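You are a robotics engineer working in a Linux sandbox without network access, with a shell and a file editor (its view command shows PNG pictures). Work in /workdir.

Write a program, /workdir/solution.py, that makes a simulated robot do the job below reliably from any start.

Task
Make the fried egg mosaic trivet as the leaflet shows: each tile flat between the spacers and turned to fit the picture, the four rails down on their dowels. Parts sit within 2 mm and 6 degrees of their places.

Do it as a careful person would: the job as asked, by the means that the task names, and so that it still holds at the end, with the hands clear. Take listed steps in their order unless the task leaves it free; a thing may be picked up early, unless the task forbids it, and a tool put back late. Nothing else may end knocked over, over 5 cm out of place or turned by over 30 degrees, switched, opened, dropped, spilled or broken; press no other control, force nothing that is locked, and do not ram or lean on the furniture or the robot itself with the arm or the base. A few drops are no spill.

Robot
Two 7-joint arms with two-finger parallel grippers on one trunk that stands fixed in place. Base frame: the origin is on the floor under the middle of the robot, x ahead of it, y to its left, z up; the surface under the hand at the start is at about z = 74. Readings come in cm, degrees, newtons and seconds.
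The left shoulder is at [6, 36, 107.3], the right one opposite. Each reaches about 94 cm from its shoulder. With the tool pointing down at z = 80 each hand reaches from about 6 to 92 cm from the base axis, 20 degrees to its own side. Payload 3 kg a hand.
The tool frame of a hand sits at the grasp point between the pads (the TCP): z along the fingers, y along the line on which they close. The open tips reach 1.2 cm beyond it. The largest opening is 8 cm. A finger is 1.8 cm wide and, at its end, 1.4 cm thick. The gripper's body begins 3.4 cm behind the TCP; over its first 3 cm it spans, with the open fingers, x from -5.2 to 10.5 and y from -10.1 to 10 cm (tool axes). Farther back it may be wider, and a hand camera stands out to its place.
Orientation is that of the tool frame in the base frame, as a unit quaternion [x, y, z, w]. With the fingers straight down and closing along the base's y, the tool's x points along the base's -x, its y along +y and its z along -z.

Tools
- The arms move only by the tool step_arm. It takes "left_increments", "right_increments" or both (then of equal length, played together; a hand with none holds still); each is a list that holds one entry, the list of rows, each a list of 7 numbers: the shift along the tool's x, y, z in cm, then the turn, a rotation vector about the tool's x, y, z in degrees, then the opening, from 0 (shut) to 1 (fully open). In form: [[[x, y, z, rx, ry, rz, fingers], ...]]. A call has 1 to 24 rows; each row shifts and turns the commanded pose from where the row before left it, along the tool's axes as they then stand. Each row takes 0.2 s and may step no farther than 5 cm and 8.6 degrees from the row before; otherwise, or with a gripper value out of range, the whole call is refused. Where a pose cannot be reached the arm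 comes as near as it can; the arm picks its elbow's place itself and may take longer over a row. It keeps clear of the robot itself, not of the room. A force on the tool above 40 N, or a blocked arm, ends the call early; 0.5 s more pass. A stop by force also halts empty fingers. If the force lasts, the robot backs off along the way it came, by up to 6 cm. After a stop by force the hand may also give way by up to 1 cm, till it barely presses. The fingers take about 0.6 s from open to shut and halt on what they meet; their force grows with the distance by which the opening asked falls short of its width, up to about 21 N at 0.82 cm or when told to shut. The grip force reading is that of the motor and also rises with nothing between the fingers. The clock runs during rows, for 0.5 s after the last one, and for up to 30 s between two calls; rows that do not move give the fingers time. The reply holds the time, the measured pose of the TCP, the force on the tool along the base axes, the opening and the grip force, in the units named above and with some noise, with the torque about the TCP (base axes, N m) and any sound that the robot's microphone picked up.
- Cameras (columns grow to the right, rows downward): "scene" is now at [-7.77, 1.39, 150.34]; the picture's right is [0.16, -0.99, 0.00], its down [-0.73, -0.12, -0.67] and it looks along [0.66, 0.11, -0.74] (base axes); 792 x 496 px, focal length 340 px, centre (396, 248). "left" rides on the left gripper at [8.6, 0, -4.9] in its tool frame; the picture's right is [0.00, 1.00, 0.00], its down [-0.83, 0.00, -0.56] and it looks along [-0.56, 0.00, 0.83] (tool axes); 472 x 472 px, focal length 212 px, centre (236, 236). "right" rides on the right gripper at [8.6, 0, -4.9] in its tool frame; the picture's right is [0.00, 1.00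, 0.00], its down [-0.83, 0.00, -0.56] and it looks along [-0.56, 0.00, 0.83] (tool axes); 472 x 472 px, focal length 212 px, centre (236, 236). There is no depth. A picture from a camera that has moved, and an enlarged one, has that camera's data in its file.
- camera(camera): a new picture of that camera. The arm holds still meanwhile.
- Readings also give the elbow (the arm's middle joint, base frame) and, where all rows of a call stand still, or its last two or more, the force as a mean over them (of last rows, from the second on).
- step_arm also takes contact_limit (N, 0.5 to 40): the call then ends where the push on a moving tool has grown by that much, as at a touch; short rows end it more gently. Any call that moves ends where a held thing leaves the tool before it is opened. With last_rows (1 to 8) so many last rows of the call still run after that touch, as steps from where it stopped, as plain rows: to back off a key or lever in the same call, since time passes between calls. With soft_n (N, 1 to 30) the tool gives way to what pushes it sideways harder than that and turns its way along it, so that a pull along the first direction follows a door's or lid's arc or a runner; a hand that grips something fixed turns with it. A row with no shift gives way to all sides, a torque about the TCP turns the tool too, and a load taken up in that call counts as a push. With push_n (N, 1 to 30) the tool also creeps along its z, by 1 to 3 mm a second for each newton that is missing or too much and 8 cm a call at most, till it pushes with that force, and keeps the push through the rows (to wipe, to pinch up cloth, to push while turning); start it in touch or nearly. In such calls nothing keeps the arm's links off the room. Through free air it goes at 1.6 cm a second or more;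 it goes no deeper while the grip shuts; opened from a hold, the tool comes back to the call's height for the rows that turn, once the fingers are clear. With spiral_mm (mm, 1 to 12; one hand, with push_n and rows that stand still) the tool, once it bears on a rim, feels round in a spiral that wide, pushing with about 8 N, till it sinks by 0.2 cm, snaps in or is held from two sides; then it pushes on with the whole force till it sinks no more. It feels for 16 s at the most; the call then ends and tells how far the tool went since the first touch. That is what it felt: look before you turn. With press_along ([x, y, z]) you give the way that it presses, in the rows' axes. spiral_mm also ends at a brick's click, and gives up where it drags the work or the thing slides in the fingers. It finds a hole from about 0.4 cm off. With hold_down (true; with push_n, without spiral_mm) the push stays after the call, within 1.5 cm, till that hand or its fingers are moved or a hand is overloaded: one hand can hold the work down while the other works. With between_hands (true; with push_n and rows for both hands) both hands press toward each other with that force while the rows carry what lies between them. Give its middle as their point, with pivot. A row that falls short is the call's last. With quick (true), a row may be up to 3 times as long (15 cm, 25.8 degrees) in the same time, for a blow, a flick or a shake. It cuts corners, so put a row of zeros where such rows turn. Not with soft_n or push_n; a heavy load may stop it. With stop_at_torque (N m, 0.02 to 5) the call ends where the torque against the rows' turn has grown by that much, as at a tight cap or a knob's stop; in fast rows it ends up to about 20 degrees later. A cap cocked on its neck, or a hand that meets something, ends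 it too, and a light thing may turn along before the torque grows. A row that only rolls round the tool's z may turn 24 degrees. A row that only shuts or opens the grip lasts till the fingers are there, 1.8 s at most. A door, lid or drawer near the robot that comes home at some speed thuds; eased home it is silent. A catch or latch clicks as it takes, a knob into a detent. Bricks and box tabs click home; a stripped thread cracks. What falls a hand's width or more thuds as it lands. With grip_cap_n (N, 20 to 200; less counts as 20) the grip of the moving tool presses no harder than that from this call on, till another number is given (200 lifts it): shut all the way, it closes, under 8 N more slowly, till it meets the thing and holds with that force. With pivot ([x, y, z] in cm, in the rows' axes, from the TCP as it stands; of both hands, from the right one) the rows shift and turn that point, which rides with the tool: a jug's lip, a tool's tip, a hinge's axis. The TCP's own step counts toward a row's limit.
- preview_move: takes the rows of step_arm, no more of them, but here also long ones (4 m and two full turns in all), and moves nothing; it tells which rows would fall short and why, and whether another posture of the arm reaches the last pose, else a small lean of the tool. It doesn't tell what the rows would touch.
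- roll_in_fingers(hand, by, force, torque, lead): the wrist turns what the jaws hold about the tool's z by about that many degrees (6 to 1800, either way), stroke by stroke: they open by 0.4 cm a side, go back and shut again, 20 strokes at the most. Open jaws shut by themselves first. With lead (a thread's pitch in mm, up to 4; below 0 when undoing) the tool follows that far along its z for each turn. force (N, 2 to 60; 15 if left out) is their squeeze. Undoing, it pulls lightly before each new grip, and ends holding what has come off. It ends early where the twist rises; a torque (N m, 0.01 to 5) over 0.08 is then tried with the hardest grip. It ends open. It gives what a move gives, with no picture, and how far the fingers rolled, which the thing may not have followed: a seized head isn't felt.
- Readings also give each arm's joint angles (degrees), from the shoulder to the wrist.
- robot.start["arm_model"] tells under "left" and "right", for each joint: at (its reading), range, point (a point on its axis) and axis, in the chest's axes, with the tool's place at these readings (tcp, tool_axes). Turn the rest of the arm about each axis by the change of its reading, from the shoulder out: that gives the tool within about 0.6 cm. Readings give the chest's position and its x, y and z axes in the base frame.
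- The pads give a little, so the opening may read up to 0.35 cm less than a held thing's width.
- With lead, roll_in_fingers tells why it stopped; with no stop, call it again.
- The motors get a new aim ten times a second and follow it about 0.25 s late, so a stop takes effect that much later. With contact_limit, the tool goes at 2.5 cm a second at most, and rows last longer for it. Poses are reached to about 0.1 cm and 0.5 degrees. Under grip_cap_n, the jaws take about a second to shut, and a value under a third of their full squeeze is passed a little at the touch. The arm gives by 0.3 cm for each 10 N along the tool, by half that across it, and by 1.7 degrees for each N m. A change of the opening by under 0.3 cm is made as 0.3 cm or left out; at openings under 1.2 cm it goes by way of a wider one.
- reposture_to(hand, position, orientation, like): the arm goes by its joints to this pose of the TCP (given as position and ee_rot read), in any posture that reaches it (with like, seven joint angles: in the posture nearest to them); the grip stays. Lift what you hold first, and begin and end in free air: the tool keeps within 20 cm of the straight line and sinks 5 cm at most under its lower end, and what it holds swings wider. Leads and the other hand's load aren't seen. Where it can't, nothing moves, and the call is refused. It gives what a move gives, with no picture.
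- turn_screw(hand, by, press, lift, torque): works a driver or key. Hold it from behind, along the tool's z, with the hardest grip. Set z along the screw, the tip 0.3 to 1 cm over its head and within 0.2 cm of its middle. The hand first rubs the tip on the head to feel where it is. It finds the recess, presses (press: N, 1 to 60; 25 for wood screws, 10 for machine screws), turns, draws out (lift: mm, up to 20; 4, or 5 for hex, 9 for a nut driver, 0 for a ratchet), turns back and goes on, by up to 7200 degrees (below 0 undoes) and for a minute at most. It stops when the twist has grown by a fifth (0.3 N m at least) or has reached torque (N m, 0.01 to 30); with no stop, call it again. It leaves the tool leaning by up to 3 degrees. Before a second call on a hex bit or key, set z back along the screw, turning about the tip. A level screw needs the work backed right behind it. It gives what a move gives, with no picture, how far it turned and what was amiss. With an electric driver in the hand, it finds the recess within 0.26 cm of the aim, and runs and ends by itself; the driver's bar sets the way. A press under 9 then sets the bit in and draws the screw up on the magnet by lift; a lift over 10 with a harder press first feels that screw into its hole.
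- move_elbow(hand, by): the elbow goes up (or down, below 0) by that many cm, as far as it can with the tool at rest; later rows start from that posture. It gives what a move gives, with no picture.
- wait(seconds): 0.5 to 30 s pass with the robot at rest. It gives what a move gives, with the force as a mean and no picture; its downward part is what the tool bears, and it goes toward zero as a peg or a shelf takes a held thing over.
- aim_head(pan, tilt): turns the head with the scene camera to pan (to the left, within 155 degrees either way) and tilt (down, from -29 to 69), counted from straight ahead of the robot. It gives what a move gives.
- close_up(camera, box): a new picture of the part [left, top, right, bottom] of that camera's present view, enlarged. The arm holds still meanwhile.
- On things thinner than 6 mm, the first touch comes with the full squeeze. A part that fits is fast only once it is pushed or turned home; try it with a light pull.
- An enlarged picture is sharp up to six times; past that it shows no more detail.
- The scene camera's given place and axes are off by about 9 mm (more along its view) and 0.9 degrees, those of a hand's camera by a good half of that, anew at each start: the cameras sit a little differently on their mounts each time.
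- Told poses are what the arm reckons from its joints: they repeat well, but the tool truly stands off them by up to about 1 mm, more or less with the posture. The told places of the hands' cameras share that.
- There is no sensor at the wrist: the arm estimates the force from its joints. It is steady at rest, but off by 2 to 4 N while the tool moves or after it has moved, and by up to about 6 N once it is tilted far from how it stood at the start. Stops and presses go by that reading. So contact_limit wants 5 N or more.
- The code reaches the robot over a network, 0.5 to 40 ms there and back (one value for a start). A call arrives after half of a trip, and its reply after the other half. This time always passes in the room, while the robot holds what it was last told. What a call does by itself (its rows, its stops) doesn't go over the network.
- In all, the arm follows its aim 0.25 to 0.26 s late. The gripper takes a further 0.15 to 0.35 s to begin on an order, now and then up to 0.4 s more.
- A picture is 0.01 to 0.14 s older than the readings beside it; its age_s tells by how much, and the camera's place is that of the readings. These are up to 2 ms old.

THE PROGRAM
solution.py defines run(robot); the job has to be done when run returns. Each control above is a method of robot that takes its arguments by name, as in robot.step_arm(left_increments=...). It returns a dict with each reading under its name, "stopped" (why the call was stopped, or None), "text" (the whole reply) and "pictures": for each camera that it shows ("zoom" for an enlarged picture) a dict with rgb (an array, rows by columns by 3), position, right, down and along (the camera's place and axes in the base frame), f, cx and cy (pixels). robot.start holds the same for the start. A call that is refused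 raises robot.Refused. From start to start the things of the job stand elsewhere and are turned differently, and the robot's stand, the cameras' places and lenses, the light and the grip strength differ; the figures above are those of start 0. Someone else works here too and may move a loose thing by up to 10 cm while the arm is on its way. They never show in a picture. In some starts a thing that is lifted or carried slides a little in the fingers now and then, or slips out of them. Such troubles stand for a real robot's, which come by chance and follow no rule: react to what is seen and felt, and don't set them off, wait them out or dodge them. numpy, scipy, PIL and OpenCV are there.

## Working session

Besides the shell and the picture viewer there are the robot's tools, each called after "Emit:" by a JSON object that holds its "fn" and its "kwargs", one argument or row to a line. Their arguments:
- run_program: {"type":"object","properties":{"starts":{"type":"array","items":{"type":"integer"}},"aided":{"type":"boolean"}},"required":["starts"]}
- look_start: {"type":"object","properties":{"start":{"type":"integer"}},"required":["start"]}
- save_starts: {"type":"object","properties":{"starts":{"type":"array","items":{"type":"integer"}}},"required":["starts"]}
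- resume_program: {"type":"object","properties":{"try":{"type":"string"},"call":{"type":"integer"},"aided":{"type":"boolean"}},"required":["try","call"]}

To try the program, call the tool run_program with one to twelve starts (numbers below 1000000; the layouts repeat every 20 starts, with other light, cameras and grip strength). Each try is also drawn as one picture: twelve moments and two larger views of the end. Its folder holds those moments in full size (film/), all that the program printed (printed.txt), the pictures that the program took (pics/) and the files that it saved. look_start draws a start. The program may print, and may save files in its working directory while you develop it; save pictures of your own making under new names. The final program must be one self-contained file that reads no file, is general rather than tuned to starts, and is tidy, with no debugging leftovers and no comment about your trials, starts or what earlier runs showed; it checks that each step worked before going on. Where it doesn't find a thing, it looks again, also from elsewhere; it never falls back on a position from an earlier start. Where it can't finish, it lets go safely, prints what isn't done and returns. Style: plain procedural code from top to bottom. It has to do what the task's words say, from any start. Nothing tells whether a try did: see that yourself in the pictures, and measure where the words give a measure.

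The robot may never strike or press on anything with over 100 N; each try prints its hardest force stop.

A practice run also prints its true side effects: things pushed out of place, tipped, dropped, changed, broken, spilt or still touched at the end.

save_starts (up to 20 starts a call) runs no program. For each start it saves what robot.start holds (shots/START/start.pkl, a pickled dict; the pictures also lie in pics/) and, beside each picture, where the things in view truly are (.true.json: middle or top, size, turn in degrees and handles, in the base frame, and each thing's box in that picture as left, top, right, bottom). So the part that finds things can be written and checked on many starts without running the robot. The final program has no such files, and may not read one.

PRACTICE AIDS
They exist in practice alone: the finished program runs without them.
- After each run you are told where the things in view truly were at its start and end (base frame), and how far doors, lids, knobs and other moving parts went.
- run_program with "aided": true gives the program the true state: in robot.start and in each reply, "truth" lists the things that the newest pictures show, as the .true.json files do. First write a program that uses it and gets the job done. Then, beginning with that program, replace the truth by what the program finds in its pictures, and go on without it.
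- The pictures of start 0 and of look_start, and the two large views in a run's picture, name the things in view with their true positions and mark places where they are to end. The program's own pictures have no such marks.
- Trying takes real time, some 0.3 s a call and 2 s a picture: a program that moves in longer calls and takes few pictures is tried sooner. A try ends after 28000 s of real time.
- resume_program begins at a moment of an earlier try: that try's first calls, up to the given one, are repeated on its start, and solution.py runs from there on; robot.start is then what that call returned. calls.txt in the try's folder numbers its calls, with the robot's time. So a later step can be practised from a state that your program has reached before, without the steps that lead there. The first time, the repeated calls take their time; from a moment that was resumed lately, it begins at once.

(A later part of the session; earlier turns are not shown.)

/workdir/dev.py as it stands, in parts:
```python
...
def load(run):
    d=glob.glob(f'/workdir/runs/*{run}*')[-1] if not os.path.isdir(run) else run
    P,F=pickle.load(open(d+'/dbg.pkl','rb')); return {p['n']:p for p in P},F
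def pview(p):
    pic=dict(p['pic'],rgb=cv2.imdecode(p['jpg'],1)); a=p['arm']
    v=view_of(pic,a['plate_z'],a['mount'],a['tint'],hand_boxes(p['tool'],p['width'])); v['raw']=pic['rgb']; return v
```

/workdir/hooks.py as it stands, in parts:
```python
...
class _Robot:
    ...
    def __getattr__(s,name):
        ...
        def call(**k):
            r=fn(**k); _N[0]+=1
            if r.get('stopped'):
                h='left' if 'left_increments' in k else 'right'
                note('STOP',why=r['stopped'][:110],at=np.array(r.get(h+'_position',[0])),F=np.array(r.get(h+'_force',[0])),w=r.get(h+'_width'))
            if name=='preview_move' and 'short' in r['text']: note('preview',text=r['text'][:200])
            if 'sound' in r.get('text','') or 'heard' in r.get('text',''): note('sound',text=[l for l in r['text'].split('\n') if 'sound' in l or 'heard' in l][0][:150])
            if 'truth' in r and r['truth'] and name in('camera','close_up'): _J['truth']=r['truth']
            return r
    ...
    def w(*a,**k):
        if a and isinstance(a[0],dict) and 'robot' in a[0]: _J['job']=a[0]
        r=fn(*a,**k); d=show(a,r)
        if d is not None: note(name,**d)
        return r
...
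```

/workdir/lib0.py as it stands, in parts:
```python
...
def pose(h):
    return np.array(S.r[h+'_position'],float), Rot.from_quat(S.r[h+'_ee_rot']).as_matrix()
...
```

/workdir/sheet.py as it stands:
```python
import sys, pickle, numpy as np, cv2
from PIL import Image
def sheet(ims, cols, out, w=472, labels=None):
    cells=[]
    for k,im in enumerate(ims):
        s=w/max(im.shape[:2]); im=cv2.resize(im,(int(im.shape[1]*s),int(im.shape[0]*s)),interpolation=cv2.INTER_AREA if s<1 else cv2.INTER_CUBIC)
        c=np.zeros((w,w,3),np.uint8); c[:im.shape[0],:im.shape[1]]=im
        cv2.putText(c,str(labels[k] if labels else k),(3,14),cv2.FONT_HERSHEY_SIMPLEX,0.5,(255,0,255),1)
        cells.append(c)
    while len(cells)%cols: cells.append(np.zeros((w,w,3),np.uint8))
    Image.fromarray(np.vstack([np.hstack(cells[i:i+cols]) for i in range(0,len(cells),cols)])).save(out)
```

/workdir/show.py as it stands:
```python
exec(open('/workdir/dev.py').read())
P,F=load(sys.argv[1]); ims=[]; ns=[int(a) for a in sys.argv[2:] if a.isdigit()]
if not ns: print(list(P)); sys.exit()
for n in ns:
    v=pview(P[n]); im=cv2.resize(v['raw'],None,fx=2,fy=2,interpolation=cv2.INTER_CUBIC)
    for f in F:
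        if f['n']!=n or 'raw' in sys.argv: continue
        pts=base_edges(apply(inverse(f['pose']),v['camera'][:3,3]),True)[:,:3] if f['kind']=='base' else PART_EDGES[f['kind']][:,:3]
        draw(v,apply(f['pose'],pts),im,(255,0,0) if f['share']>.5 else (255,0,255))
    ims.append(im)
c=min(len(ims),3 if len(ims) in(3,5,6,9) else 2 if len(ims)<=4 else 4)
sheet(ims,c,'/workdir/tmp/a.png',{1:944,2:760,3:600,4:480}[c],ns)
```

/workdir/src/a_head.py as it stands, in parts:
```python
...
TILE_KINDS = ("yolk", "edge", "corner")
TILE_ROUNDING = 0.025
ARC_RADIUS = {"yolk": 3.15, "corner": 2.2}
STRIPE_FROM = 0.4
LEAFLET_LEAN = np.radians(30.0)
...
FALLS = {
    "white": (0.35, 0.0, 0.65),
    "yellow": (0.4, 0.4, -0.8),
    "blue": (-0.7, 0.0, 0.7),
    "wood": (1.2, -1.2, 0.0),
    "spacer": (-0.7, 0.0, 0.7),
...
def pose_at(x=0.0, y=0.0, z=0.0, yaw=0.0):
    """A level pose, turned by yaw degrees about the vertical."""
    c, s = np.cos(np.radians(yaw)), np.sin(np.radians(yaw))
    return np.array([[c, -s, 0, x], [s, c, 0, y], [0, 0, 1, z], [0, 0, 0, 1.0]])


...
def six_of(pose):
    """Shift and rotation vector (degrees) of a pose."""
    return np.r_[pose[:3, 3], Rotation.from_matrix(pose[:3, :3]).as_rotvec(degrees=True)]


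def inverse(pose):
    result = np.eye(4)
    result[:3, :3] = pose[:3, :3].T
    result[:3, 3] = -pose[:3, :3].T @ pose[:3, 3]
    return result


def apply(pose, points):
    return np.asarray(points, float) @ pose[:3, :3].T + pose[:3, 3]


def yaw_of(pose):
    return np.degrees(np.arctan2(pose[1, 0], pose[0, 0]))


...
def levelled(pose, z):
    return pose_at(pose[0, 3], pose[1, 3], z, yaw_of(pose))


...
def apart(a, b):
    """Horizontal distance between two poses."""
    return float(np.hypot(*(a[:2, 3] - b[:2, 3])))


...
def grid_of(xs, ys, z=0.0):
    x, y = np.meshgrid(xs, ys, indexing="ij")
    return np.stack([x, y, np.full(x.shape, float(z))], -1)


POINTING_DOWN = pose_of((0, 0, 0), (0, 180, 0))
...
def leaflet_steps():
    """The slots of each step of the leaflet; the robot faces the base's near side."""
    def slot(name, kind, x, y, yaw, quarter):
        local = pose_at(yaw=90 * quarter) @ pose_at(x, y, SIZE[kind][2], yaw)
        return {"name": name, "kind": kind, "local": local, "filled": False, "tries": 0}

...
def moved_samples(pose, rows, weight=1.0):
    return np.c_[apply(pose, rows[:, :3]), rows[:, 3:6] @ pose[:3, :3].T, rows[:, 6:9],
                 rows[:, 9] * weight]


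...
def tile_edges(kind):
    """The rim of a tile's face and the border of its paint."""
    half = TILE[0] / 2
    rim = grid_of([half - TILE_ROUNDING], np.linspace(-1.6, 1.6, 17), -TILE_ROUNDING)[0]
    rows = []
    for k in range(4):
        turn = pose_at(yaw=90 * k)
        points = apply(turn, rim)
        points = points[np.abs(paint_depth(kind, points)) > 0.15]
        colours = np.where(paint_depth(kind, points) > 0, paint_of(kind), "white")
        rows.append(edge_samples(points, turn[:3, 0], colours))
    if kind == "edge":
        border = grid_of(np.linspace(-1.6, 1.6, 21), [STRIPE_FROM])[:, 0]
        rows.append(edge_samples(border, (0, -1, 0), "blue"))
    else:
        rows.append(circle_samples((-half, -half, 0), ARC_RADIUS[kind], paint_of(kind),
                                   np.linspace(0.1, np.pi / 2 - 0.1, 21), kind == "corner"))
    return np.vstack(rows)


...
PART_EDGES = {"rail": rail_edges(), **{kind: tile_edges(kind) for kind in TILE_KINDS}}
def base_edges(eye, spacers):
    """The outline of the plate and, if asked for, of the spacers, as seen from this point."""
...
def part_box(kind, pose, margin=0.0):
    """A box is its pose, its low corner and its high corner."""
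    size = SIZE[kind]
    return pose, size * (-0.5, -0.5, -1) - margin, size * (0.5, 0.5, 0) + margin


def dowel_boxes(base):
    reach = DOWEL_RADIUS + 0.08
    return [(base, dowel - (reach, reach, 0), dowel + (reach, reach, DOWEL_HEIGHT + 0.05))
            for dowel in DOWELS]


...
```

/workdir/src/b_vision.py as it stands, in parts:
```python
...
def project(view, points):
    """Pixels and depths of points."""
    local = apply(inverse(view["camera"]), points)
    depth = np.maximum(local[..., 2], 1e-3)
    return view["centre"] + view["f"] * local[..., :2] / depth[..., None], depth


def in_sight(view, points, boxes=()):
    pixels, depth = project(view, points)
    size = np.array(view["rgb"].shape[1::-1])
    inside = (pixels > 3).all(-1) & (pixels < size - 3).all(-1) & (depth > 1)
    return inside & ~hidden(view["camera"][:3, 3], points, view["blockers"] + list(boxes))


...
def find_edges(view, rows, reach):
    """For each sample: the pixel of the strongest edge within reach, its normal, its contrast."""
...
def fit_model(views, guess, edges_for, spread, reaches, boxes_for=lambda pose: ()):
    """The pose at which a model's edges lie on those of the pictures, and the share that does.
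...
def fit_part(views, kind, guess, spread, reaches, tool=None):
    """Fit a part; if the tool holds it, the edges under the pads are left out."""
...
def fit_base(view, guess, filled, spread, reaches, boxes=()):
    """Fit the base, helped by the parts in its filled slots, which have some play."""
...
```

```bash
cd /workdir && sed -i "s/why=r\['stopped'\]\[:110\]/why=r['stopped'][8:75]/" hooks.py && cat > lg.sh <<'EOF'
#!/bin/bash
grep -v "changed by as much\|changed by as m" /workdir/runs/*$1*/log.txt | sed 's/-0\.00/0/g; s/0\.00/0/g; s/ok=(True, True) //; s/; the commanded pose.* at=/ at=/' | cut -c1-${2:-200}
EOF
chmod +x lg.sh; ./lg.sh 008_start2 | tail -n +5; ./lg.sh 008_start5 | tail -n +5
```

```text
  29   46.9 plan_direct hand=left to=far left yolk tile part=[53.73 18.54] grip=[0 0 0.70 0 0 0] cost=0.40
  31   56.4 sight_part r=[0.02 -0.01 -0.01 0 0.02 -0.48]
  34   59.7 STOP why=stopped in row 1 (left hand): the force on the tool passed its limit at 40 N (the readings are from after the  at=[53.74 18.54 76.42] F=[0.50 0.90 -2.30] w=3.49
  38   64.0 sight_held held=([-0.02 0.23 -0.18 0.55 0.83 1.04], 0.95) base=([0.01 0.05 0 -0.06 -0.02 -0.05], 0.97)
  40   68.5 down kind=yolk depth=0.37 left=0.28 miss=[0.04 0.01 -0.28 0 0 -0.05]
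  45   71.7 slot name=far left yolk tile off=[-0.02 -0.04 0.12 -0.24 0.15 -0.37] share=0.96 face=1.00
  46   71.7 plan_direct hand=left to=near left yolk tile part=[66.82 26.30] grip=[0 0 0.70 0 0 90] cost=0.67
  48   74.1 sight_part r=[-0.02 0.07 0 -0.02 0.01 0.19]
  55   85.3 sight_held held=([0.02 -0.16 0.07 -0.22 -0.93 -0.91], 0.93) base=([-0.05 -0.17 -0.05 0.32 -0.19 -0.01], 0.94)
  57   89.9 down kind=yolk depth=0.62 left=0.12 miss=[0.09 -0.01 -0.12 0 0.12 0.04]
  62   93.4 slot name=near left yolk tile off=[-0.02 -0.06 0.07 -0.36 0.23 0.88] share=0.89 face=1.00
  63   93.4 plan_direct hand=left to=near right yolk tile part=[51.89 26.42] grip=[0 0 0.70 0 0 90] cost=0.64
  65   98.9 sight_part r=[0 -0.02 0 -0.02 0 0.13]
  72  108.4 sight_held held=([-0.02 -0.19 0.07 -0.29 -1.05 -1.06], 0.93) base=([0.12 0.06 -0.02 0.25 0.05 0.03], 0.89)
  74  112.7 down kind=yolk depth=0.62 left=0.36 miss=[0 0 -0.36 0 0 -0.29]
  79  115.9 slot name=near right yolk tile off=[0.03 -0.05 0.10 -0.13 0.32 -0.15] share=0.93 face=0.62
  80  115.9 plan_direct hand=left to=far right yolk tile part=[44.35 26.48] grip=[0 0 0.70 0 0 0] cost=2.33
  82  118.3 sight_part r=[0.03 0.07 0.02 0 -0.01 0.04]
  89  127.7 sight_held held=([-0.04 0.15 0.05 0.24 0.20 0.91], 0.90) base=([0.01 -0.02 -0.01 0.26 0.05 -0.03], 0.91)
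  91  131.4 down kind=yolk depth=0.60 left=0.59 miss=[-0.03 0.01 -0.59 0 0 0.12]
  96  134.6 slot name=far right yolk tile off=[-0.03 -0.01 0.08 -0.24 0.12 -1.08] share=0.83 face=0.75
  97  134.6 plan_direct hand=left to=far edge tile 1 part=[51.61 -12.01] grip=[0 0 0.70 0 0 90] cost=0.46
  99  137.8 sight_part r=[0.09 -0.01 0.03 0.02 0 -0.20]
 106  146.8 sight_held held=([-0.17 -0.02 0.16 1.12 -0.12 0.58], 0.59) base=([-0.08 0.04 0 -0.03 0.02 -0.01], 0.90)
 108  151.5 down kind=edge depth=0.71 left=0.22 miss=[0.02 -0.06 -0.22 0 0 0]
 113  154.5 slot name=far edge tile 1 off=[0.02 -0.04 0.09 -0.44 -0.01 0.31] share=0.76 face=1.00
 114  154.5 plan_direct hand=left to=left edge tile 1 part=[66.79 18.85] grip=[0 0 0.70 0 0 -90] cost=0.42
 116  156.3 sight_part r=[-0.03 -0.02 0.01 0 0 -0.13]
 123  166.0 sight_held held=([0.11 0.06 0.11 -0.33 0.38 0.21], 0.68) base=([0.07 -0.16 -0.06 0.16 0.14 -0.09], 0.88)
 125  170.4 down kind=edge depth=0.66 left=0.15 miss=[-0.02 0.06 -0.15 -0.16 0 -0.03]
 130  173.9 slot name=left edge tile 1 off=[0.04 0.03 0.10 -0.03 -0.03 0.04] share=0.76 face=0.83
 131  173.9 plan_direct hand=left to=far edge tile 2 part=[59.33 18.88] grip=[0 0 0.70 0 0 0] cost=1.81
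 133  177.3 sight_part r=[-0.01 0.13 -0.01 -0.01 0.01 0.37]
 140  186.6 sight_held held=([-0.20 0.16 0.03 0 0.75 -0.21], 0.88) base=([0 -0.04 0.03 0.30 0.13 0], 0.84)
 142  190.6 down kind=edge depth=0.58 left=0.55 miss=[-0.01 0.04 -0.55 0 0 -0.18]
 147  194.2 slot name=far edge tile 2 off=[-0.06 0.01 0.07 0.08 -0.10 0.87] share=0.76 face=0.69
 150  199.0 plan_direct hand=right to=left edge tile 2 part=[44.06 -19.53] grip=[0 0 0.70 0 0 0] cost=2.12
 152  204.4 sight_part r=[-0.08 0.12 -0.01 -0.01 0 -0.49]
 159  215.8 sight_held held=([-0.28 0.10 0.07 -5.70 -3.00 -0.63], 0.54) base=([-0.10 0.03 -0.12 0.12 0.05 -0.32], 0.83)
 162  216.8 sight_held held=([-0.04 -0.02 0.06 5.94 3.76 0.95], 0.89) base=([0.07 -0.09 -0.13 0.05 0.12 0.24], 0.79)
 165  217.9 sight_held held=([0 0.01 -0.01 0.49 0.25 -0.06], 0.93) base=([-0.07 0.07 -0.09 0.16 0.02 0.01], 0.79)
 167  221.8 down kind=edge depth=0.66 left=0.74 miss=[-0.08 0.03 -0.74 0 0.11 -0.07]
 172  225.1 slot name=left edge tile 2 off=[-0.13 0.04 0.85 -18.02 -5.86 -0.86] share=0.63 face=0.95
 175  227.2 spot_stray centre=[59.61 9.38] r=[59.90 9.23 1.11 -0.12 -5.81 -0.33] score=0.76 truth=((e, (63.70, 5.20, 76.40), -90, 0), (e, (60, 9.20, 76.60), 0, 6))
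 175  227.2 plan_direct r=None
 175  227.2 plan_relay r=None
 177  232.7 end real=321.39
  29   47.0 plan_direct hand=left to=near left yolk tile part=[46.28 28.28] grip=[0 0 0.70 0 0 90] cost=0.39
  31   57.9 sight_part r=[0.01 -0.11 0.03 0.03 0 2.12]
  38   67.5 sight_held held=([0.06 0.07 0.04 -0.08 -0.76 -1.09], 0.95) base=([-0.06 0.03 -0.09 -0.05 -0.02 -0.04], 0.97)
  40   72.5 down kind=yolk depth=0.59 left=0.15 miss=[0.09 -0.01 -0.15 0 -0.12 0.14]
  45   75.7 slot name=near left yolk tile off=[0.01 -0.03 0.08 -0.04 0.22 0.52] share=1.00 face=1.00
  46   75.7 plan_direct hand=left to=far left yolk tile part=[46.61 36.96] grip=[0 0 0.70 0 0 0] cost=0.64
  48   78.9 sight_part r=[-0.11 -0.01 0.02 0 -0.01 0.07]
  55   88.2 sight_held held=([-0.11 0.03 0.02 0.13 -0.34 0.80], 0.95) base=([0.08 -0.03 -0.07 0 0.08 0.06], 0.97)
  57   92.4 down kind=yolk depth=0.57 left=0.26 miss=[0.07 0.03 -0.26 0.12 0 -0.16]
  62   95.6 slot name=far left yolk tile off=[-0.03 -0.01 0.06 -0.43 0.16 -0.56] share=1.00 face=1.00
  63   95.6 plan_direct hand=left to=near right yolk tile part=[61.58 36.33] grip=[0 0 0.70 0 0 90] cost=0.66
  65   97.8 sight_part r=[-0.08 -0.03 0.01 0 0 3.17]
  72  106.5 sight_held held=([0.15 0.08 -0.05 -0.01 -0.90 -0.88], 0.95) base=([-0.08 -0.01 -0.09 0.06 -0.16 -0.09], 0.93)
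  74  111.0 down kind=yolk depth=0.49 left=0.09 miss=[0.05 -0.01 -0.09 -0.08 0.08 0]
  79  114.1 slot name=near right yolk tile off=[-0.04 -0.02 0.08 -0.09 0.26 0.57] share=1.00 face=0.86
  80  114.1 plan_direct hand=left to=far right yolk tile part=[38.35 35.83] grip=[0 0 0.70 0 0 -90] cost=2.30
  82  116.5 sight_part r=[-0.12 -0.07 0.03 -0.01 -0.01 -1.05]
  89  125.7 sight_held held=([-0.02 -0.09 -0.02 0.19 -0.33 0.66], 0.99) base=([-0.04 0.08 -0.13 -0.07 -0.02 -0.01], 0.88)
  91  129.1 down kind=yolk depth=0.53 left=0.65 miss=[-0.03 0.01 -0.65 0 0 0.10]
  96  132.8 slot name=far right yolk tile off=[0.06 0.13 0.10 0.22 0.13 0.14] share=1.00 face=1.00
  97  132.8 plan_direct hand=left to=far edge tile 1 part=[45.30 -1.35] grip=[0 0 0.70 0 0 90] cost=0.46
  99  138.1 sight_part r=[0.14 -0.25 0.02 0.01 0 1.93]
 106  146.6 sight_held held=([0.05 0.01 -0.07 0.47 0.02 -0.45], 0.69) base=([0.14 -0.03 -0.09 -0.06 0.11 0.02], 0.87)
 108  151.2 down kind=edge depth=0.48 left=0.04 miss=[0.05 -0.02 -0.04 0 0.12 0.11]
 113  154.7 slot name=far edge tile 1 off=[0 -0.05 0.08 -0.59 -0.19 0.72] share=0.76 face=1.00
 114  154.7 plan_direct hand=left to=left edge tile 1 part=[61.24 29.00] grip=[0 0 0.70 0 0 -90] cost=0.42
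 116  156.5 sight_part r=[-0.09 0.01 0.03 -0.04 0 -0.11]
 123  166.1 sight_held held=([-0.10 -0.20 -0.09 1.77 -0.84 0.33], 0.73) base=([-0.08 -0.06 -0.05 -0.06 -0.03 -0.08], 0.89)
 125  170.6 down kind=edge depth=0.47 left=0.07 miss=[0.07 0.03 -0.07 0.16 0 -0.22]
 130  173.5 slot name=left edge tile 1 off=[0.02 0.08 0.06 -0.14 0 0.28] share=0.76 face=0.87
 131  173.5 plan_direct hand=left to=far edge tile 2 part=[53.83 29.23] grip=[0 0 0.70 0 0 90] cost=1.80
 133  175.0 sight_part r=[0.02 -0.06 0.02 -0.01 0 0.05]
 140  184.4 sight_held held=([-0.01 0.04 0 0.67 -0.54 -0.21], 0.69) base=([0.10 0.04 -0.08 -0.02 -0.02 0], 0.87)
 142  187.8 down kind=edge depth=0.55 left=0.64 miss=[-0.03 0.06 -0.64 0 0 -0.01]
 147  190.9 slot name=far edge tile 2 off=[-0.04 -0.11 0.09 -0.45 -0.14 0.06] share=0.76 face=1.00
 148  190.9 plan_direct hand=left to=left edge tile 2 part=[59.85 -9.50] grip=[0 0 0.70 0 0 0] cost=2.14
 150  194.2 sight_part r=[-0.04 -0.05 0.01 -0.03 0 -0.53]
 157  203.5 sight_held held=([-0.34 0.06 0.25 -0.26 1.18 -0.24], 0.95) base=([-0.01 0.01 -0.08 -0.06 0.03 0.01], 0.87)
 159  206.6 down kind=edge depth=0.79 left=0.88 miss=[-0.01 -0.02 -0.88 0.12 0.11 0.06]
 162  207.3 sight_held held=([-0.01 0.01 0.01 0.21 -0.01 0], 0.92) base=([0.01 0 -0.09 0.03 0.04 -0.07], 0.87)
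 164  210.3 down kind=edge depth=0.80 left=0.89 miss=[0 0 -0.89 -0.24 -0.45 0]
 167  211.1 sight_held held=([-0.01 -0.01 0.04 -0.21 0.02 0.03], 0.92) base=([-0.01 0 -0.07 -0.09 0.08 0.09], 0.87)
 169  214.2 down kind=edge depth=0.84 left=0.92 miss=[-0.03 0.02 -0.92 0.34 -0.12 0.17]
 172  215.0 sight_held held=([0.01 0.01 0 -0.01 0.06 0.06], 0.94) base=([0.02 0.01 -0.07 0.01 0.02 -0.03], 0.85)
 174  218.2 down kind=edge depth=0.83 left=0.87 miss=[-0.05 0.04 -0.87 0.23 0 0.19]
 177  219.0 sight_held held=([-0.03 -0.04 -0.03 0.14 -0.27 -0.22], 0.84) base=([-0.03 -0.02 -0.08 0.05 0.03 -0.06], 0.88)
 179  222.1 down kind=edge depth=0.80 left=0.94 miss=[0.01 -0.01 -0.94 0 -0.11 0.22]
 180  222.9 insert r=False
 183  227.2 end real=338.72
```

```bash
cd /workdir && cat > t_res.py <<'EOF'
exec(open('/workdir/dev.py').read())
def resid(v,pose,rows,reach):
    R=moved_samples(pose,rows); px,nrm,c=find_edges(v,R,reach)
    p0=project(v,R[:,:3])[0]; g=((project(v,R[:,:3]+0.01*R[:,3:6])[0]-p0)*nrm).sum(1)/0.01
    return ((px-p0)*nrm).sum(1)/g, c, in_sight(v,R[:,:3])
if __name__=='__main__':
  for run in sys.argv[1:]:
    P,F=load(run)
    for f in F:
        p=P.get(f['n'])
        if p is None or f['kind'] in('base','rail') or p['pic']['f']<500 or f['spread'][0]!=0.4: continue
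        v=pview(p); kind=f['kind']; rows=PART_EDGES[kind]; rim=rows[:-21].copy(); rim[:,6:9]=0
        pose,share=fit_model([v],f['pose'],lambda e,r:rim,(.3,.3,.3,.5,.5,2),(.12,.08,.08))
        r,c,s=resid(v,pose,rows[-21:],.35); r2,c2,_=resid(v,pose,rim,.08)
        eye=apply(inverse(pose),v['camera'][:3,3])
        sides=[np.median(r2[(rim[:,3:6]@d>.9)]) for d in ([1,0,0],[0,1,0],[-1,0,0],[0,-1,0])]
        print(f['n'],kind,eye.round(0),(pose[2,3]).round(2),round(share,2),r[[0,3,7,10,13,17,20]].round(3),np.round(sides,3))
EOF
python t_res.py 008_start2 008_start5
```

```text
45 yolk [-9. -0. 11.] 1.03 1.0 [0.034 0.038 0.039 0.036 0.034 0.027 0.018] [-0.001  0.001 -0.001  0.001]
62 yolk [ 0. -8. 11.] 0.96 1.0 [0.014 0.022 0.031 0.034 0.041 0.042 0.039] [ 0.001 -0.002  0.001 -0.001]
79 yolk [ 0. -8. 11.] 0.98 0.89 [0.013 0.023 0.036 0.037 0.042 0.041 0.038] [ 0.    -0.     0.    -0.004]
96 yolk [-9. -0. 12.] 0.99 0.91 [0.038 0.042 0.045 0.04  0.038 0.032 0.024] [-0.     0.001 -0.003  0.001]
113 edge [ 0. -9. 11.] 1.03 1.0 [-0.111 -0.115 -0.115 -0.111 -0.112 -0.112 -0.117] [-0.001 -0.001  0.    -0.002]
130 edge [-0.  9. 11.] 0.98 0.92 [-0.078 -0.077 -0.079 -0.075 -0.076 -0.079 -0.075] [-0.    -0.     0.    -0.001]
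147 edge [-8. -0. 12.] 1.03 0.97 [-0.081 -0.084 -0.085 -0.085 -0.086 -0.086 -0.086] [-0.     0.001 -0.001  0.   ]
172 edge [-7. -4. 10.] 1.7 0.51 [0.002 0.002 0.004 0.004 0.005 0.004 0.004] [-0.005  0.     0.012  0.002]
45 yolk [ 0. -9. 11.] 0.92 1.0 [0.007 0.013 0.02  0.02  0.025 0.024 0.02 ] [ 0.001 -0.     0.002 -0.001]
62 yolk [-9.  0. 11.] 0.92 1.0 [0.022 0.027 0.03  0.028 0.028 0.022 0.013] [-0.002  0.001 -0.001  0.001]
79 yolk [ 0. -9. 11.] 0.93 0.91 [0.015 0.023 0.029 0.029 0.031 0.028 0.025] [ 0.    -0.001  0.001 -0.002]
96 yolk [-0.  9. 11.] 0.95 1.0 [ 0.01   0.01   0.011  0.007  0.008  0.004 -0.   ] [ 0.    -0.001  0.001 -0.001]
113 edge [ 0. -9. 11.] 0.94 0.98 [-0.124 -0.123 -0.122 -0.121 -0.121 -0.12  -0.119] [-0.    -0.001 -0.    -0.001]
130 edge [-0.  9. 11.] 0.95 0.89 [-0.09  -0.087 -0.087 -0.086 -0.089 -0.09  -0.092] [-0.001 -0.001 -0.    -0.   ]
147 edge [ 0. -9. 11.] 0.93 1.0 [-0.134 -0.132 -0.131 -0.131 -0.131 -0.13  -0.129] [-0.001 -0.001  0.    -0.001]
```

```bash
cd /workdir && python show.py 008_start2 158 164 165 171 172 175
```

```text
(no output)
```

View /workdir/tmp/a.png

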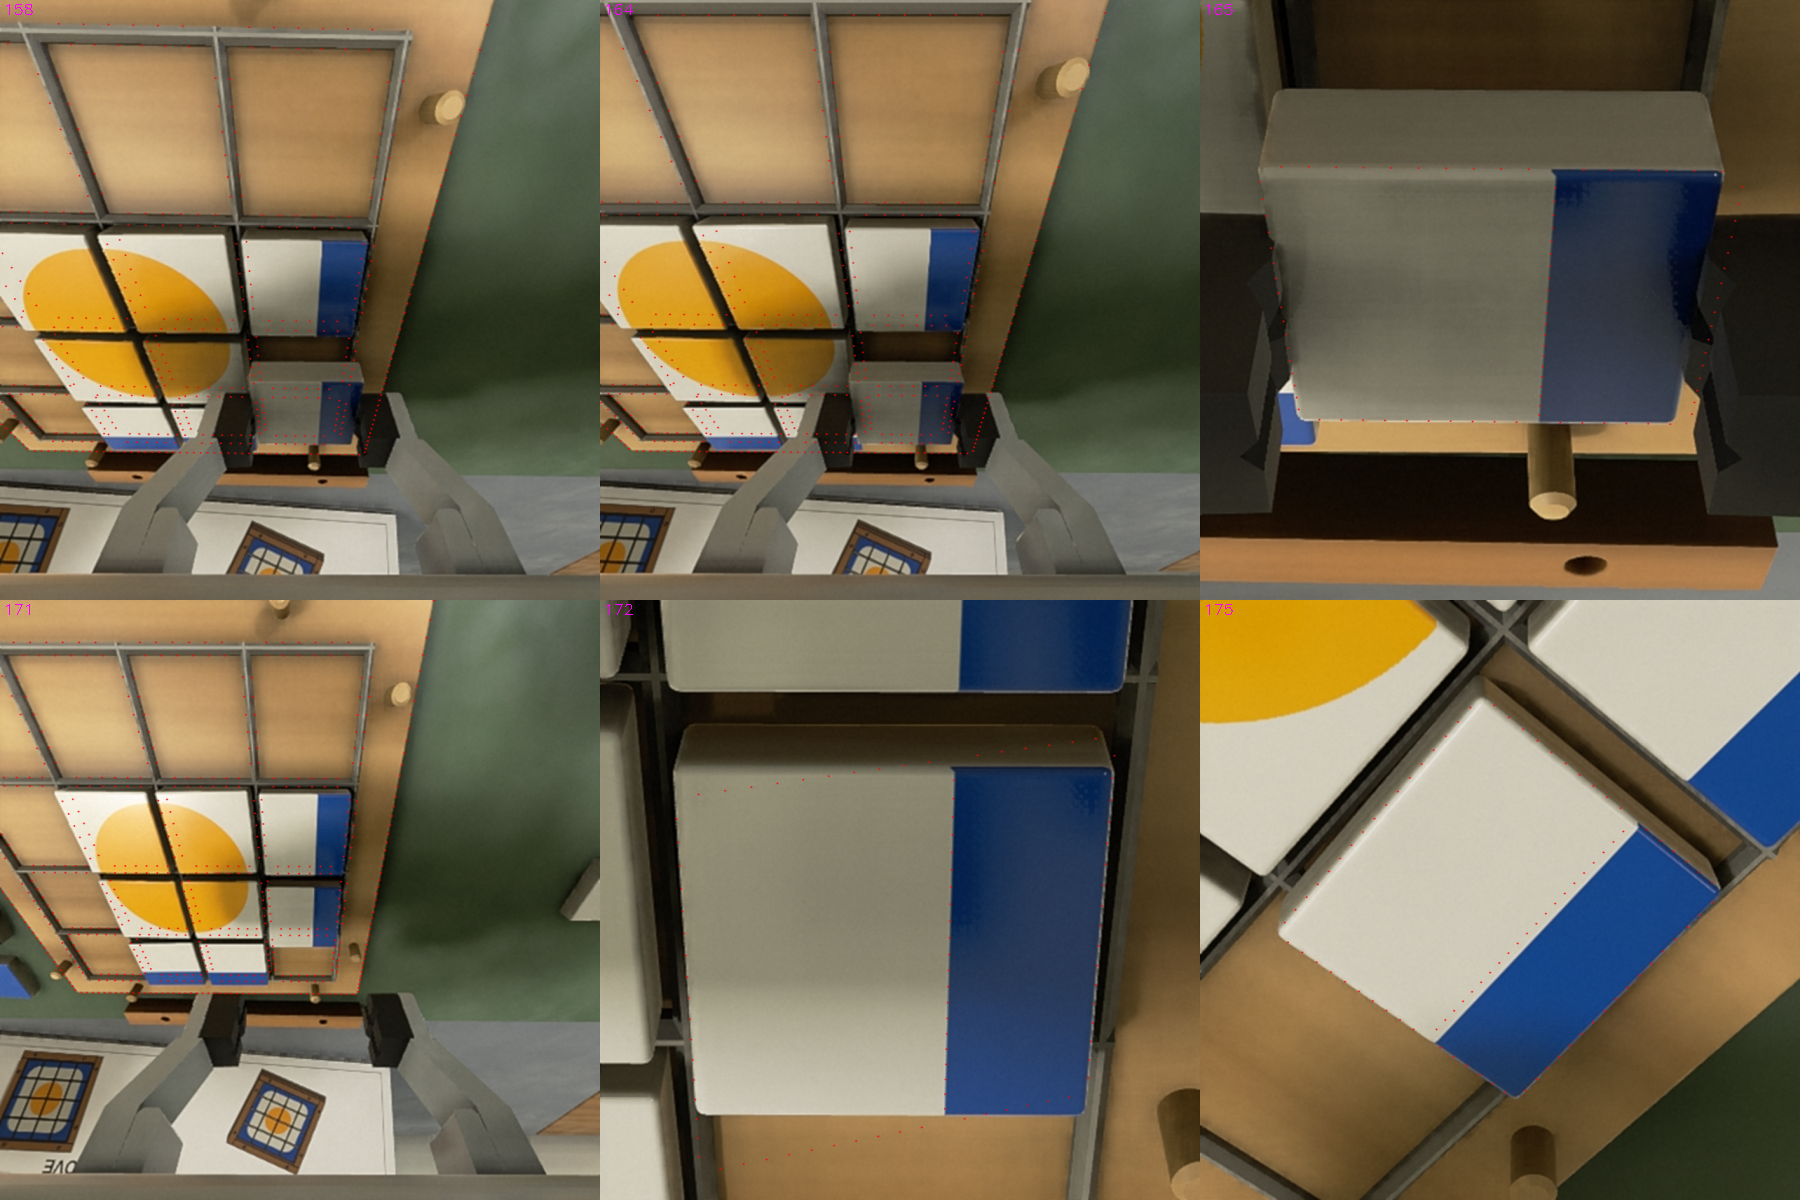

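```bash
cd /workdir && python - <<'EOF'
s=open('src/a_head.py').read()
s=s.replace('TILE_ROUNDING = 0.025','TILE_ROUNDING = (0.008, 0.045)').replace('{"yolk": 3.15, "corner": 2.2}','{"yolk": 3.2, "corner": 2.3}').replace('STRIPE_FROM = 0.4','STRIPE_FROM = 0.5')
s=s.replace('grid_of([half - TILE_ROUNDING], np.linspace(-1.6, 1.6, 17), -TILE_ROUNDING)','grid_of([half - TILE_ROUNDING[0]], np.linspace(-1.6, 1.6, 17), -TILE_ROUNDING[1])')
open('src/a_head.py','w').write(s)
EOF
cat > t_res2.py <<'EOF'
exec(open('/workdir/t_res.py').read().split("if __name__")[0])
for run in sys.argv[1:]:
    P,F=load(run); acc={}
    for f in F:
        p=P.get(f['n'])
        if p is None or f['kind'] in('base','rail') or p['pic']['f']<500 or f['spread'][0] not in(0.4,0.3): continue
        v=pview(p); kind=f['kind']; held=f['spread'][0]==0.3
        pose,share=fit_part([v],kind,f['guess'],f['spread'],(0.5, 0.3, 0.2, 0.12, 0.08),p['tool'] if held else None)
        rows=PART_EDGES[kind].copy(); col=(rows[:,6:9]==FALLS['white']).all(1); rows[col,6:9]=0
        r,c,s=resid(v,pose,rows,.08); eye=apply(inverse(pose),v['camera'][:3,3]); e=eye[:2]/np.linalg.norm(eye[:2])
        d=rows[:,3:5]@e; rim=np.arange(len(rows))<len(rows)-21
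        if held: s&=~((np.abs(d)<.5)&rim&(np.abs(rows[:,:2]@e)<1.2))
        for name,m in (('near',d>.7),('far',d<-.7),('side',abs(d)<.7)):
            for cn,cm in (('w',col),('p',~col)):
                mm=m&cm&rim&s&(c>10)
                if mm.sum()>2: acc.setdefault((held,name,cn),[]).append(np.median(r[mm]))
        acc.setdefault((held,kind,''),[]).append(np.median(r[~rim]))
        if held: print(f['n'],kind,'held',six_of(inverse(p['tool']@POINTING_DOWN)@pose@pose_at(yaw=-90*round(yaw_of(inverse(p['tool']@POINTING_DOWN)@pose)/90))).round(2),round(share,2))
        else: print(f['n'],kind,'slot',six_of(inverse(f['guess'])@pose).round(2),round(pose[2,3],2),round(share,2))
    for k in sorted(acc): print(k,np.mean(acc[k]).round(3),np.std(acc[k]).round(3),end='; ')
    print()
EOF
python t_res2.py 008_start2 008_start5
```

```text
38 yolk held [ 0.13  0.17 -0.98 -0.66  0.52 -0.92] 0.98
45 yolk slot [ 0.07 -0.04  0.01  0.17  0.1  -0.21] 0.88 1.0
55 yolk held [ 0.02  0.03 -0.74 -0.33 -0.19  0.29] 1.0
62 yolk slot [-0.02  0.03 -0.03 -0.29 -0.08  0.74] 0.82 1.0
72 yolk held [-0.03  0.09 -0.73 -0.05 -0.03  0.62] 0.95
79 yolk slot [ 0.02  0.03 -0.   -0.09 -0.   -0.29] 0.84 1.0
89 yolk held [ 0.12  0.1  -0.75 -0.73 -0.07 -0.77] 0.97
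96 yolk slot [ 0.06 -0.01 -0.03  0.13  0.05 -0.92] 0.84 0.99
106 edge held [ 0.06  0.17 -0.58 -0.15 -1.06  0.59] 0.98
113 edge slot [ 0.02  0.04  0.01 -0.47 -0.03  0.31] 0.92 1.0
123 edge held [ 0.02  0.11 -0.62 -0.39 -0.29  0.24] 1.0
130 edge slot [ 0.04 -0.05  0.02  0.07  0.02  0.04] 0.87 1.0
140 edge held [ 0.02  0.07 -0.82 -0.01  0.03 -0.25] 1.0
147 edge slot [ 0.02  0.02 -0.02  0.07 -0.11  0.87] 0.88 1.0
159 edge held [ 0.02  0.02 -0.87  0.78 -0.39 -0.05] 0.98
162 edge held [ 0.04  0.02 -0.8   0.23 -0.59  0.16] 0.94
165 edge held [ 0.05  0.03 -0.82  0.65 -0.38  0.12] 0.99
172 edge slot [ 0.31 -0.05  0.21 -0.2  -5.75  0.  ] 1.0 1.0
(False, 'edge', '') 0.0 0.002; (False, 'far', 'p') -0.002 0.001; (False, 'far', 'w') 0.002 0.002; (False, 'near', 'p') -0.003 0.002; (False, 'near', 'w') 0.002 0.001; (False, 'side', 'p') -0.003 0.003; (False, 'side', 'w') 0.003 0.002; (False, 'yolk', '') -0.015 0.002; (True, 'edge', '') 0.0 0.001; (True, 'far', 'p') -0.001 0.009; (True, 'far', 'w') 0.003 0.006; (True, 'near', 'p') -0.002 0.003; (True, 'near', 'w') 0.002 0.003; (True, 'side', 'p') -0.002 0.003; (True, 'side', 'w') 0.004 0.008; (True, 'yolk', '') -0.006 0.001; 
38 yolk held [ 0.24  0.   -0.76  0.3  -0.23  0.77] 0.94
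45 yolk slot [ 0.01  0.06 -0.01 -0.05 -0.11  0.43] 0.78 0.87
55 yolk held [ 0.05 -0.04 -0.77 -0.98 -0.64 -1.25] 0.93
62 yolk slot [ 0.06 -0.02 -0.04 -0.06  0.15 -0.43] 0.77 1.0
72 yolk held [ 0.26 -0.09 -0.87 -0.29 -0.21  0.35] 1.0
79 yolk slot [-0.04  0.07 -0.02 -0.07 -0.11  0.43] 0.8 1.0
89 yolk held [ 0.02 -0.07 -0.65  0.12  0.91  0.32] 0.97
96 yolk slot [ 0.06  0.05  0.    0.26 -0.12  0.18] 0.82 0.95
106 edge held [ 0.09 -0.05 -0.8  -0.01 -0.47 -0.48] 1.0
113 edge slot [-0.    0.03  0.01 -0.61 -0.17  0.71] 0.84 1.0
123 edge held [ 0.3  -0.11 -0.77  0.45 -0.51 -0.29] 1.0
130 edge slot [ 0.02 -0.   -0.02 -0.13  0.08  0.28] 0.82 1.0
140 edge held [ 0.12  0.01 -0.73 -0.62 -0.66 -0.22] 1.0
147 edge slot [-0.04 -0.04  0.02 -0.48 -0.18  0.02] 0.83 1.0
157 edge held [ 0.05 -0.02 -0.7  -0.23 -0.21 -0.31] 1.0
162 edge held [ 0.04 -0.01 -0.7  -0.08 -0.25 -0.31] 1.0
167 edge held [ 0.03 -0.02 -0.66 -0.28 -0.26 -0.29] 1.0
172 edge held [ 0.03 -0.   -0.66 -0.31 -0.15 -0.27] 1.0
177 edge held [-0.   -0.04 -0.69 -0.18 -0.47 -0.48] 0.92
(False, 'edge', '') -0.006 0.003; (False, 'far', 'p') -0.003 0.002; (False, 'far', 'w') 0.003 0.002; (False, 'near', 'p') -0.003 0.001; (False, 'near', 'w') 0.003 0.001; (False, 'side', 'p') -0.006 0.006; (False, 'side', 'w') 0.002 0.001; (False, 'yolk', '') -0.027 0.004; (True, 'edge', '') -0.002 0.003; (True, 'far', 'p') -0.007 0.004; (True, 'far', 'w') 0.005 0.001; (True, 'near', 'p') -0.016 0.014; (True, 'near', 'w') 0.003 0.002; (True, 'side', 'p') -0.003 0.003; (True, 'side', 'w') 0.013 0.026; (True, 'yolk', '') -0.005 0.003; 
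```

```bash
cd /workdir && cat > t_res3.py <<'EOF'
exec(open('/workdir/t_res.py').read().split("if __name__")[0])
SL={s['name']:s for st in leaflet_steps() for s in st}
for run in sys.argv[1:]:
    P,F=load(run); act={}; acc={}
    for f in F:
        p=P.get(f['n'])
        if p is None or f['kind'] in('base','rail') or p['pic']['f']<500 or f['spread'][0] not in(0.4,0.3): continue
        v=pview(p); kind=f['kind']; held=f['spread'][0]==0.3; q=P[f['n']-1]; w=pview(q)
        pose,share=fit_part([v],kind,f['guess'],f['spread'],(0.5, 0.3, 0.2, 0.12, 0.08),p['tool'] if held else None)
        filled=[SL[n] for n in q['filled']]; bx=[part_box(kind,pose,.1)]
        B,sh=fit_base(w,q['base'],filled,(.3,.3,.1,.3,.3,1),(.7,.4,.25,.15,.1),bx)
        rel=inverse(B)@pose; slot=min(SL.values(),key=lambda s:apart(s['local'],rel))
        if not held: act[slot['name']]=levelled(rel,.9); continue
        boxes=bx+[part_box(s['kind'],B@s['local'],-.04) for s in filled]+dowel_boxes(B)
        eye=apply(inverse(B),w['camera'][:3,3]); rows=base_edges(eye,True)
        r,c,s=resid(w,B,rows,.1); s=in_sight(w,apply(B,rows[:,:3]),boxes)&(c>10)&(np.linalg.norm(rows[:,:3]-eye,axis=1)<15)
        out=np.abs(rows[:,:2]).max(1)>9.7; facing=((eye-rows[:,:3])*rows[:,3:6]).sum(1)/eye[2]
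        for nm,m in (('out',out&(facing<0)),('outnear',out&(facing>0)),('foot',~out&(facing>0)),('shoulder',~out&(facing<0)&(facing>-.6)),('ridge',~out&(facing<-.6))):
            if (m&s).sum()>4: acc.setdefault(nm,[]).append(np.median(r[m&s]))
        msg=''
        if len(filled)>=2:
            rr=np.vstack([moved_samples(act[s['name']],PART_EDGES[s['kind']]) for s in filled])
            B2,sh2=fit_model([w],B,lambda e,r:rr,(.3,.3,.1,.3,.3,1),(.25,.15,.1),lambda p:bx)
            msg=str(six_of(inverse(B@slot['local'])@B2@slot['local']).round(2))+f' {sh2:.2f}'
        print(f['n'],slot['name'],'z',round((B@slot['local'])[2,3]-.9,2),round(sh,2),msg)
    for k in sorted(acc): print(k,np.mean(acc[k]).round(3),np.std(acc[k]).round(3),end='; ')
    print()
EOF
python t_res3.py 008_start2 008_start5
```

```text
38 far left yolk tile z 0.0 0.98 
55 near left yolk tile z -0.04 0.95 
72 near right yolk tile z -0.03 0.89 [ 0.    0.02 -0.02 -0.01 -0.22  0.02] 1.00
89 far right yolk tile z -0.02 0.91 [ 0.03 -0.01 -0.07 -0.08  0.05  0.24] 1.00
106 far edge tile 1 z -0.0 0.91 [-0.06 -0.   -0.05 -0.14  0.11  0.34] 0.97
123 left edge tile 1 z -0.04 0.89 [-0.01 -0.03 -0.01  0.11 -0.08  0.21] 1.00
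140 far edge tile 2 z 0.01 0.85 [-0.01 -0.01 -0.01  0.09  0.18  0.08] 0.98
159 left edge tile 2 z -0.11 0.85 [ 0.02  0.01 -0.    0.18 -0.    0.04] 0.98
162 left edge tile 2 z -0.12 0.8 [ 0.01  0.02  0.01  0.33 -0.1   0.19] 0.96
165 left edge tile 2 z -0.07 0.83 [ 0.02  0.03 -0.01  0.12  0.    0.13] 0.98
foot -0.012 0.008; out -0.011 0.007; outnear -0.007 0.0; ridge 0.001 0.011; shoulder -0.003 0.003; 
38 near left yolk tile z -0.09 0.97 
55 far left yolk tile z -0.07 0.97 
72 near right yolk tile z -0.09 0.93 [-0.02  0.   -0.04 -0.05 -0.17  0.03] 0.84
89 far right yolk tile z -0.13 0.88 [ 0.04  0.02  0.06 -0.1   0.14  0.15] 0.95
106 far edge tile 1 z -0.1 0.87 [ 0.02 -0.   -0.02 -0.01 -0.08 -0.21] 0.82
123 left edge tile 1 z -0.06 0.88 [-0.01  0.04  0.03  0.07  0.08  0.04] 0.96
140 far edge tile 2 z -0.08 0.87 [-0.   -0.01 -0.   -0.05 -0.15 -0.13] 0.82
157 left edge tile 2 z -0.09 0.87 [-0.01  0.    0.02 -0.06 -0.02 -0.1 ] 0.88
162 left edge tile 2 z -0.09 0.87 [-0.01  0.01  0.01 -0.08  0.07 -0.02] 0.88
167 left edge tile 2 z -0.09 0.87 [-0.   -0.01  0.01  0.01  0.07 -0.15] 0.88
172 left edge tile 2 z -0.07 0.86 [-0.02  0.01  0.01 -0.07  0.08 -0.08] 0.88
177 left edge tile 2 z -0.08 0.88 [-0.01  0.01  0.01 -0.07  0.04 -0.06] 0.86
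foot -0.01 0.004; out -0.01 0.007; outnear -0.024 0.027; ridge -0.008 0.007; shoulder -0.008 0.006; 
```

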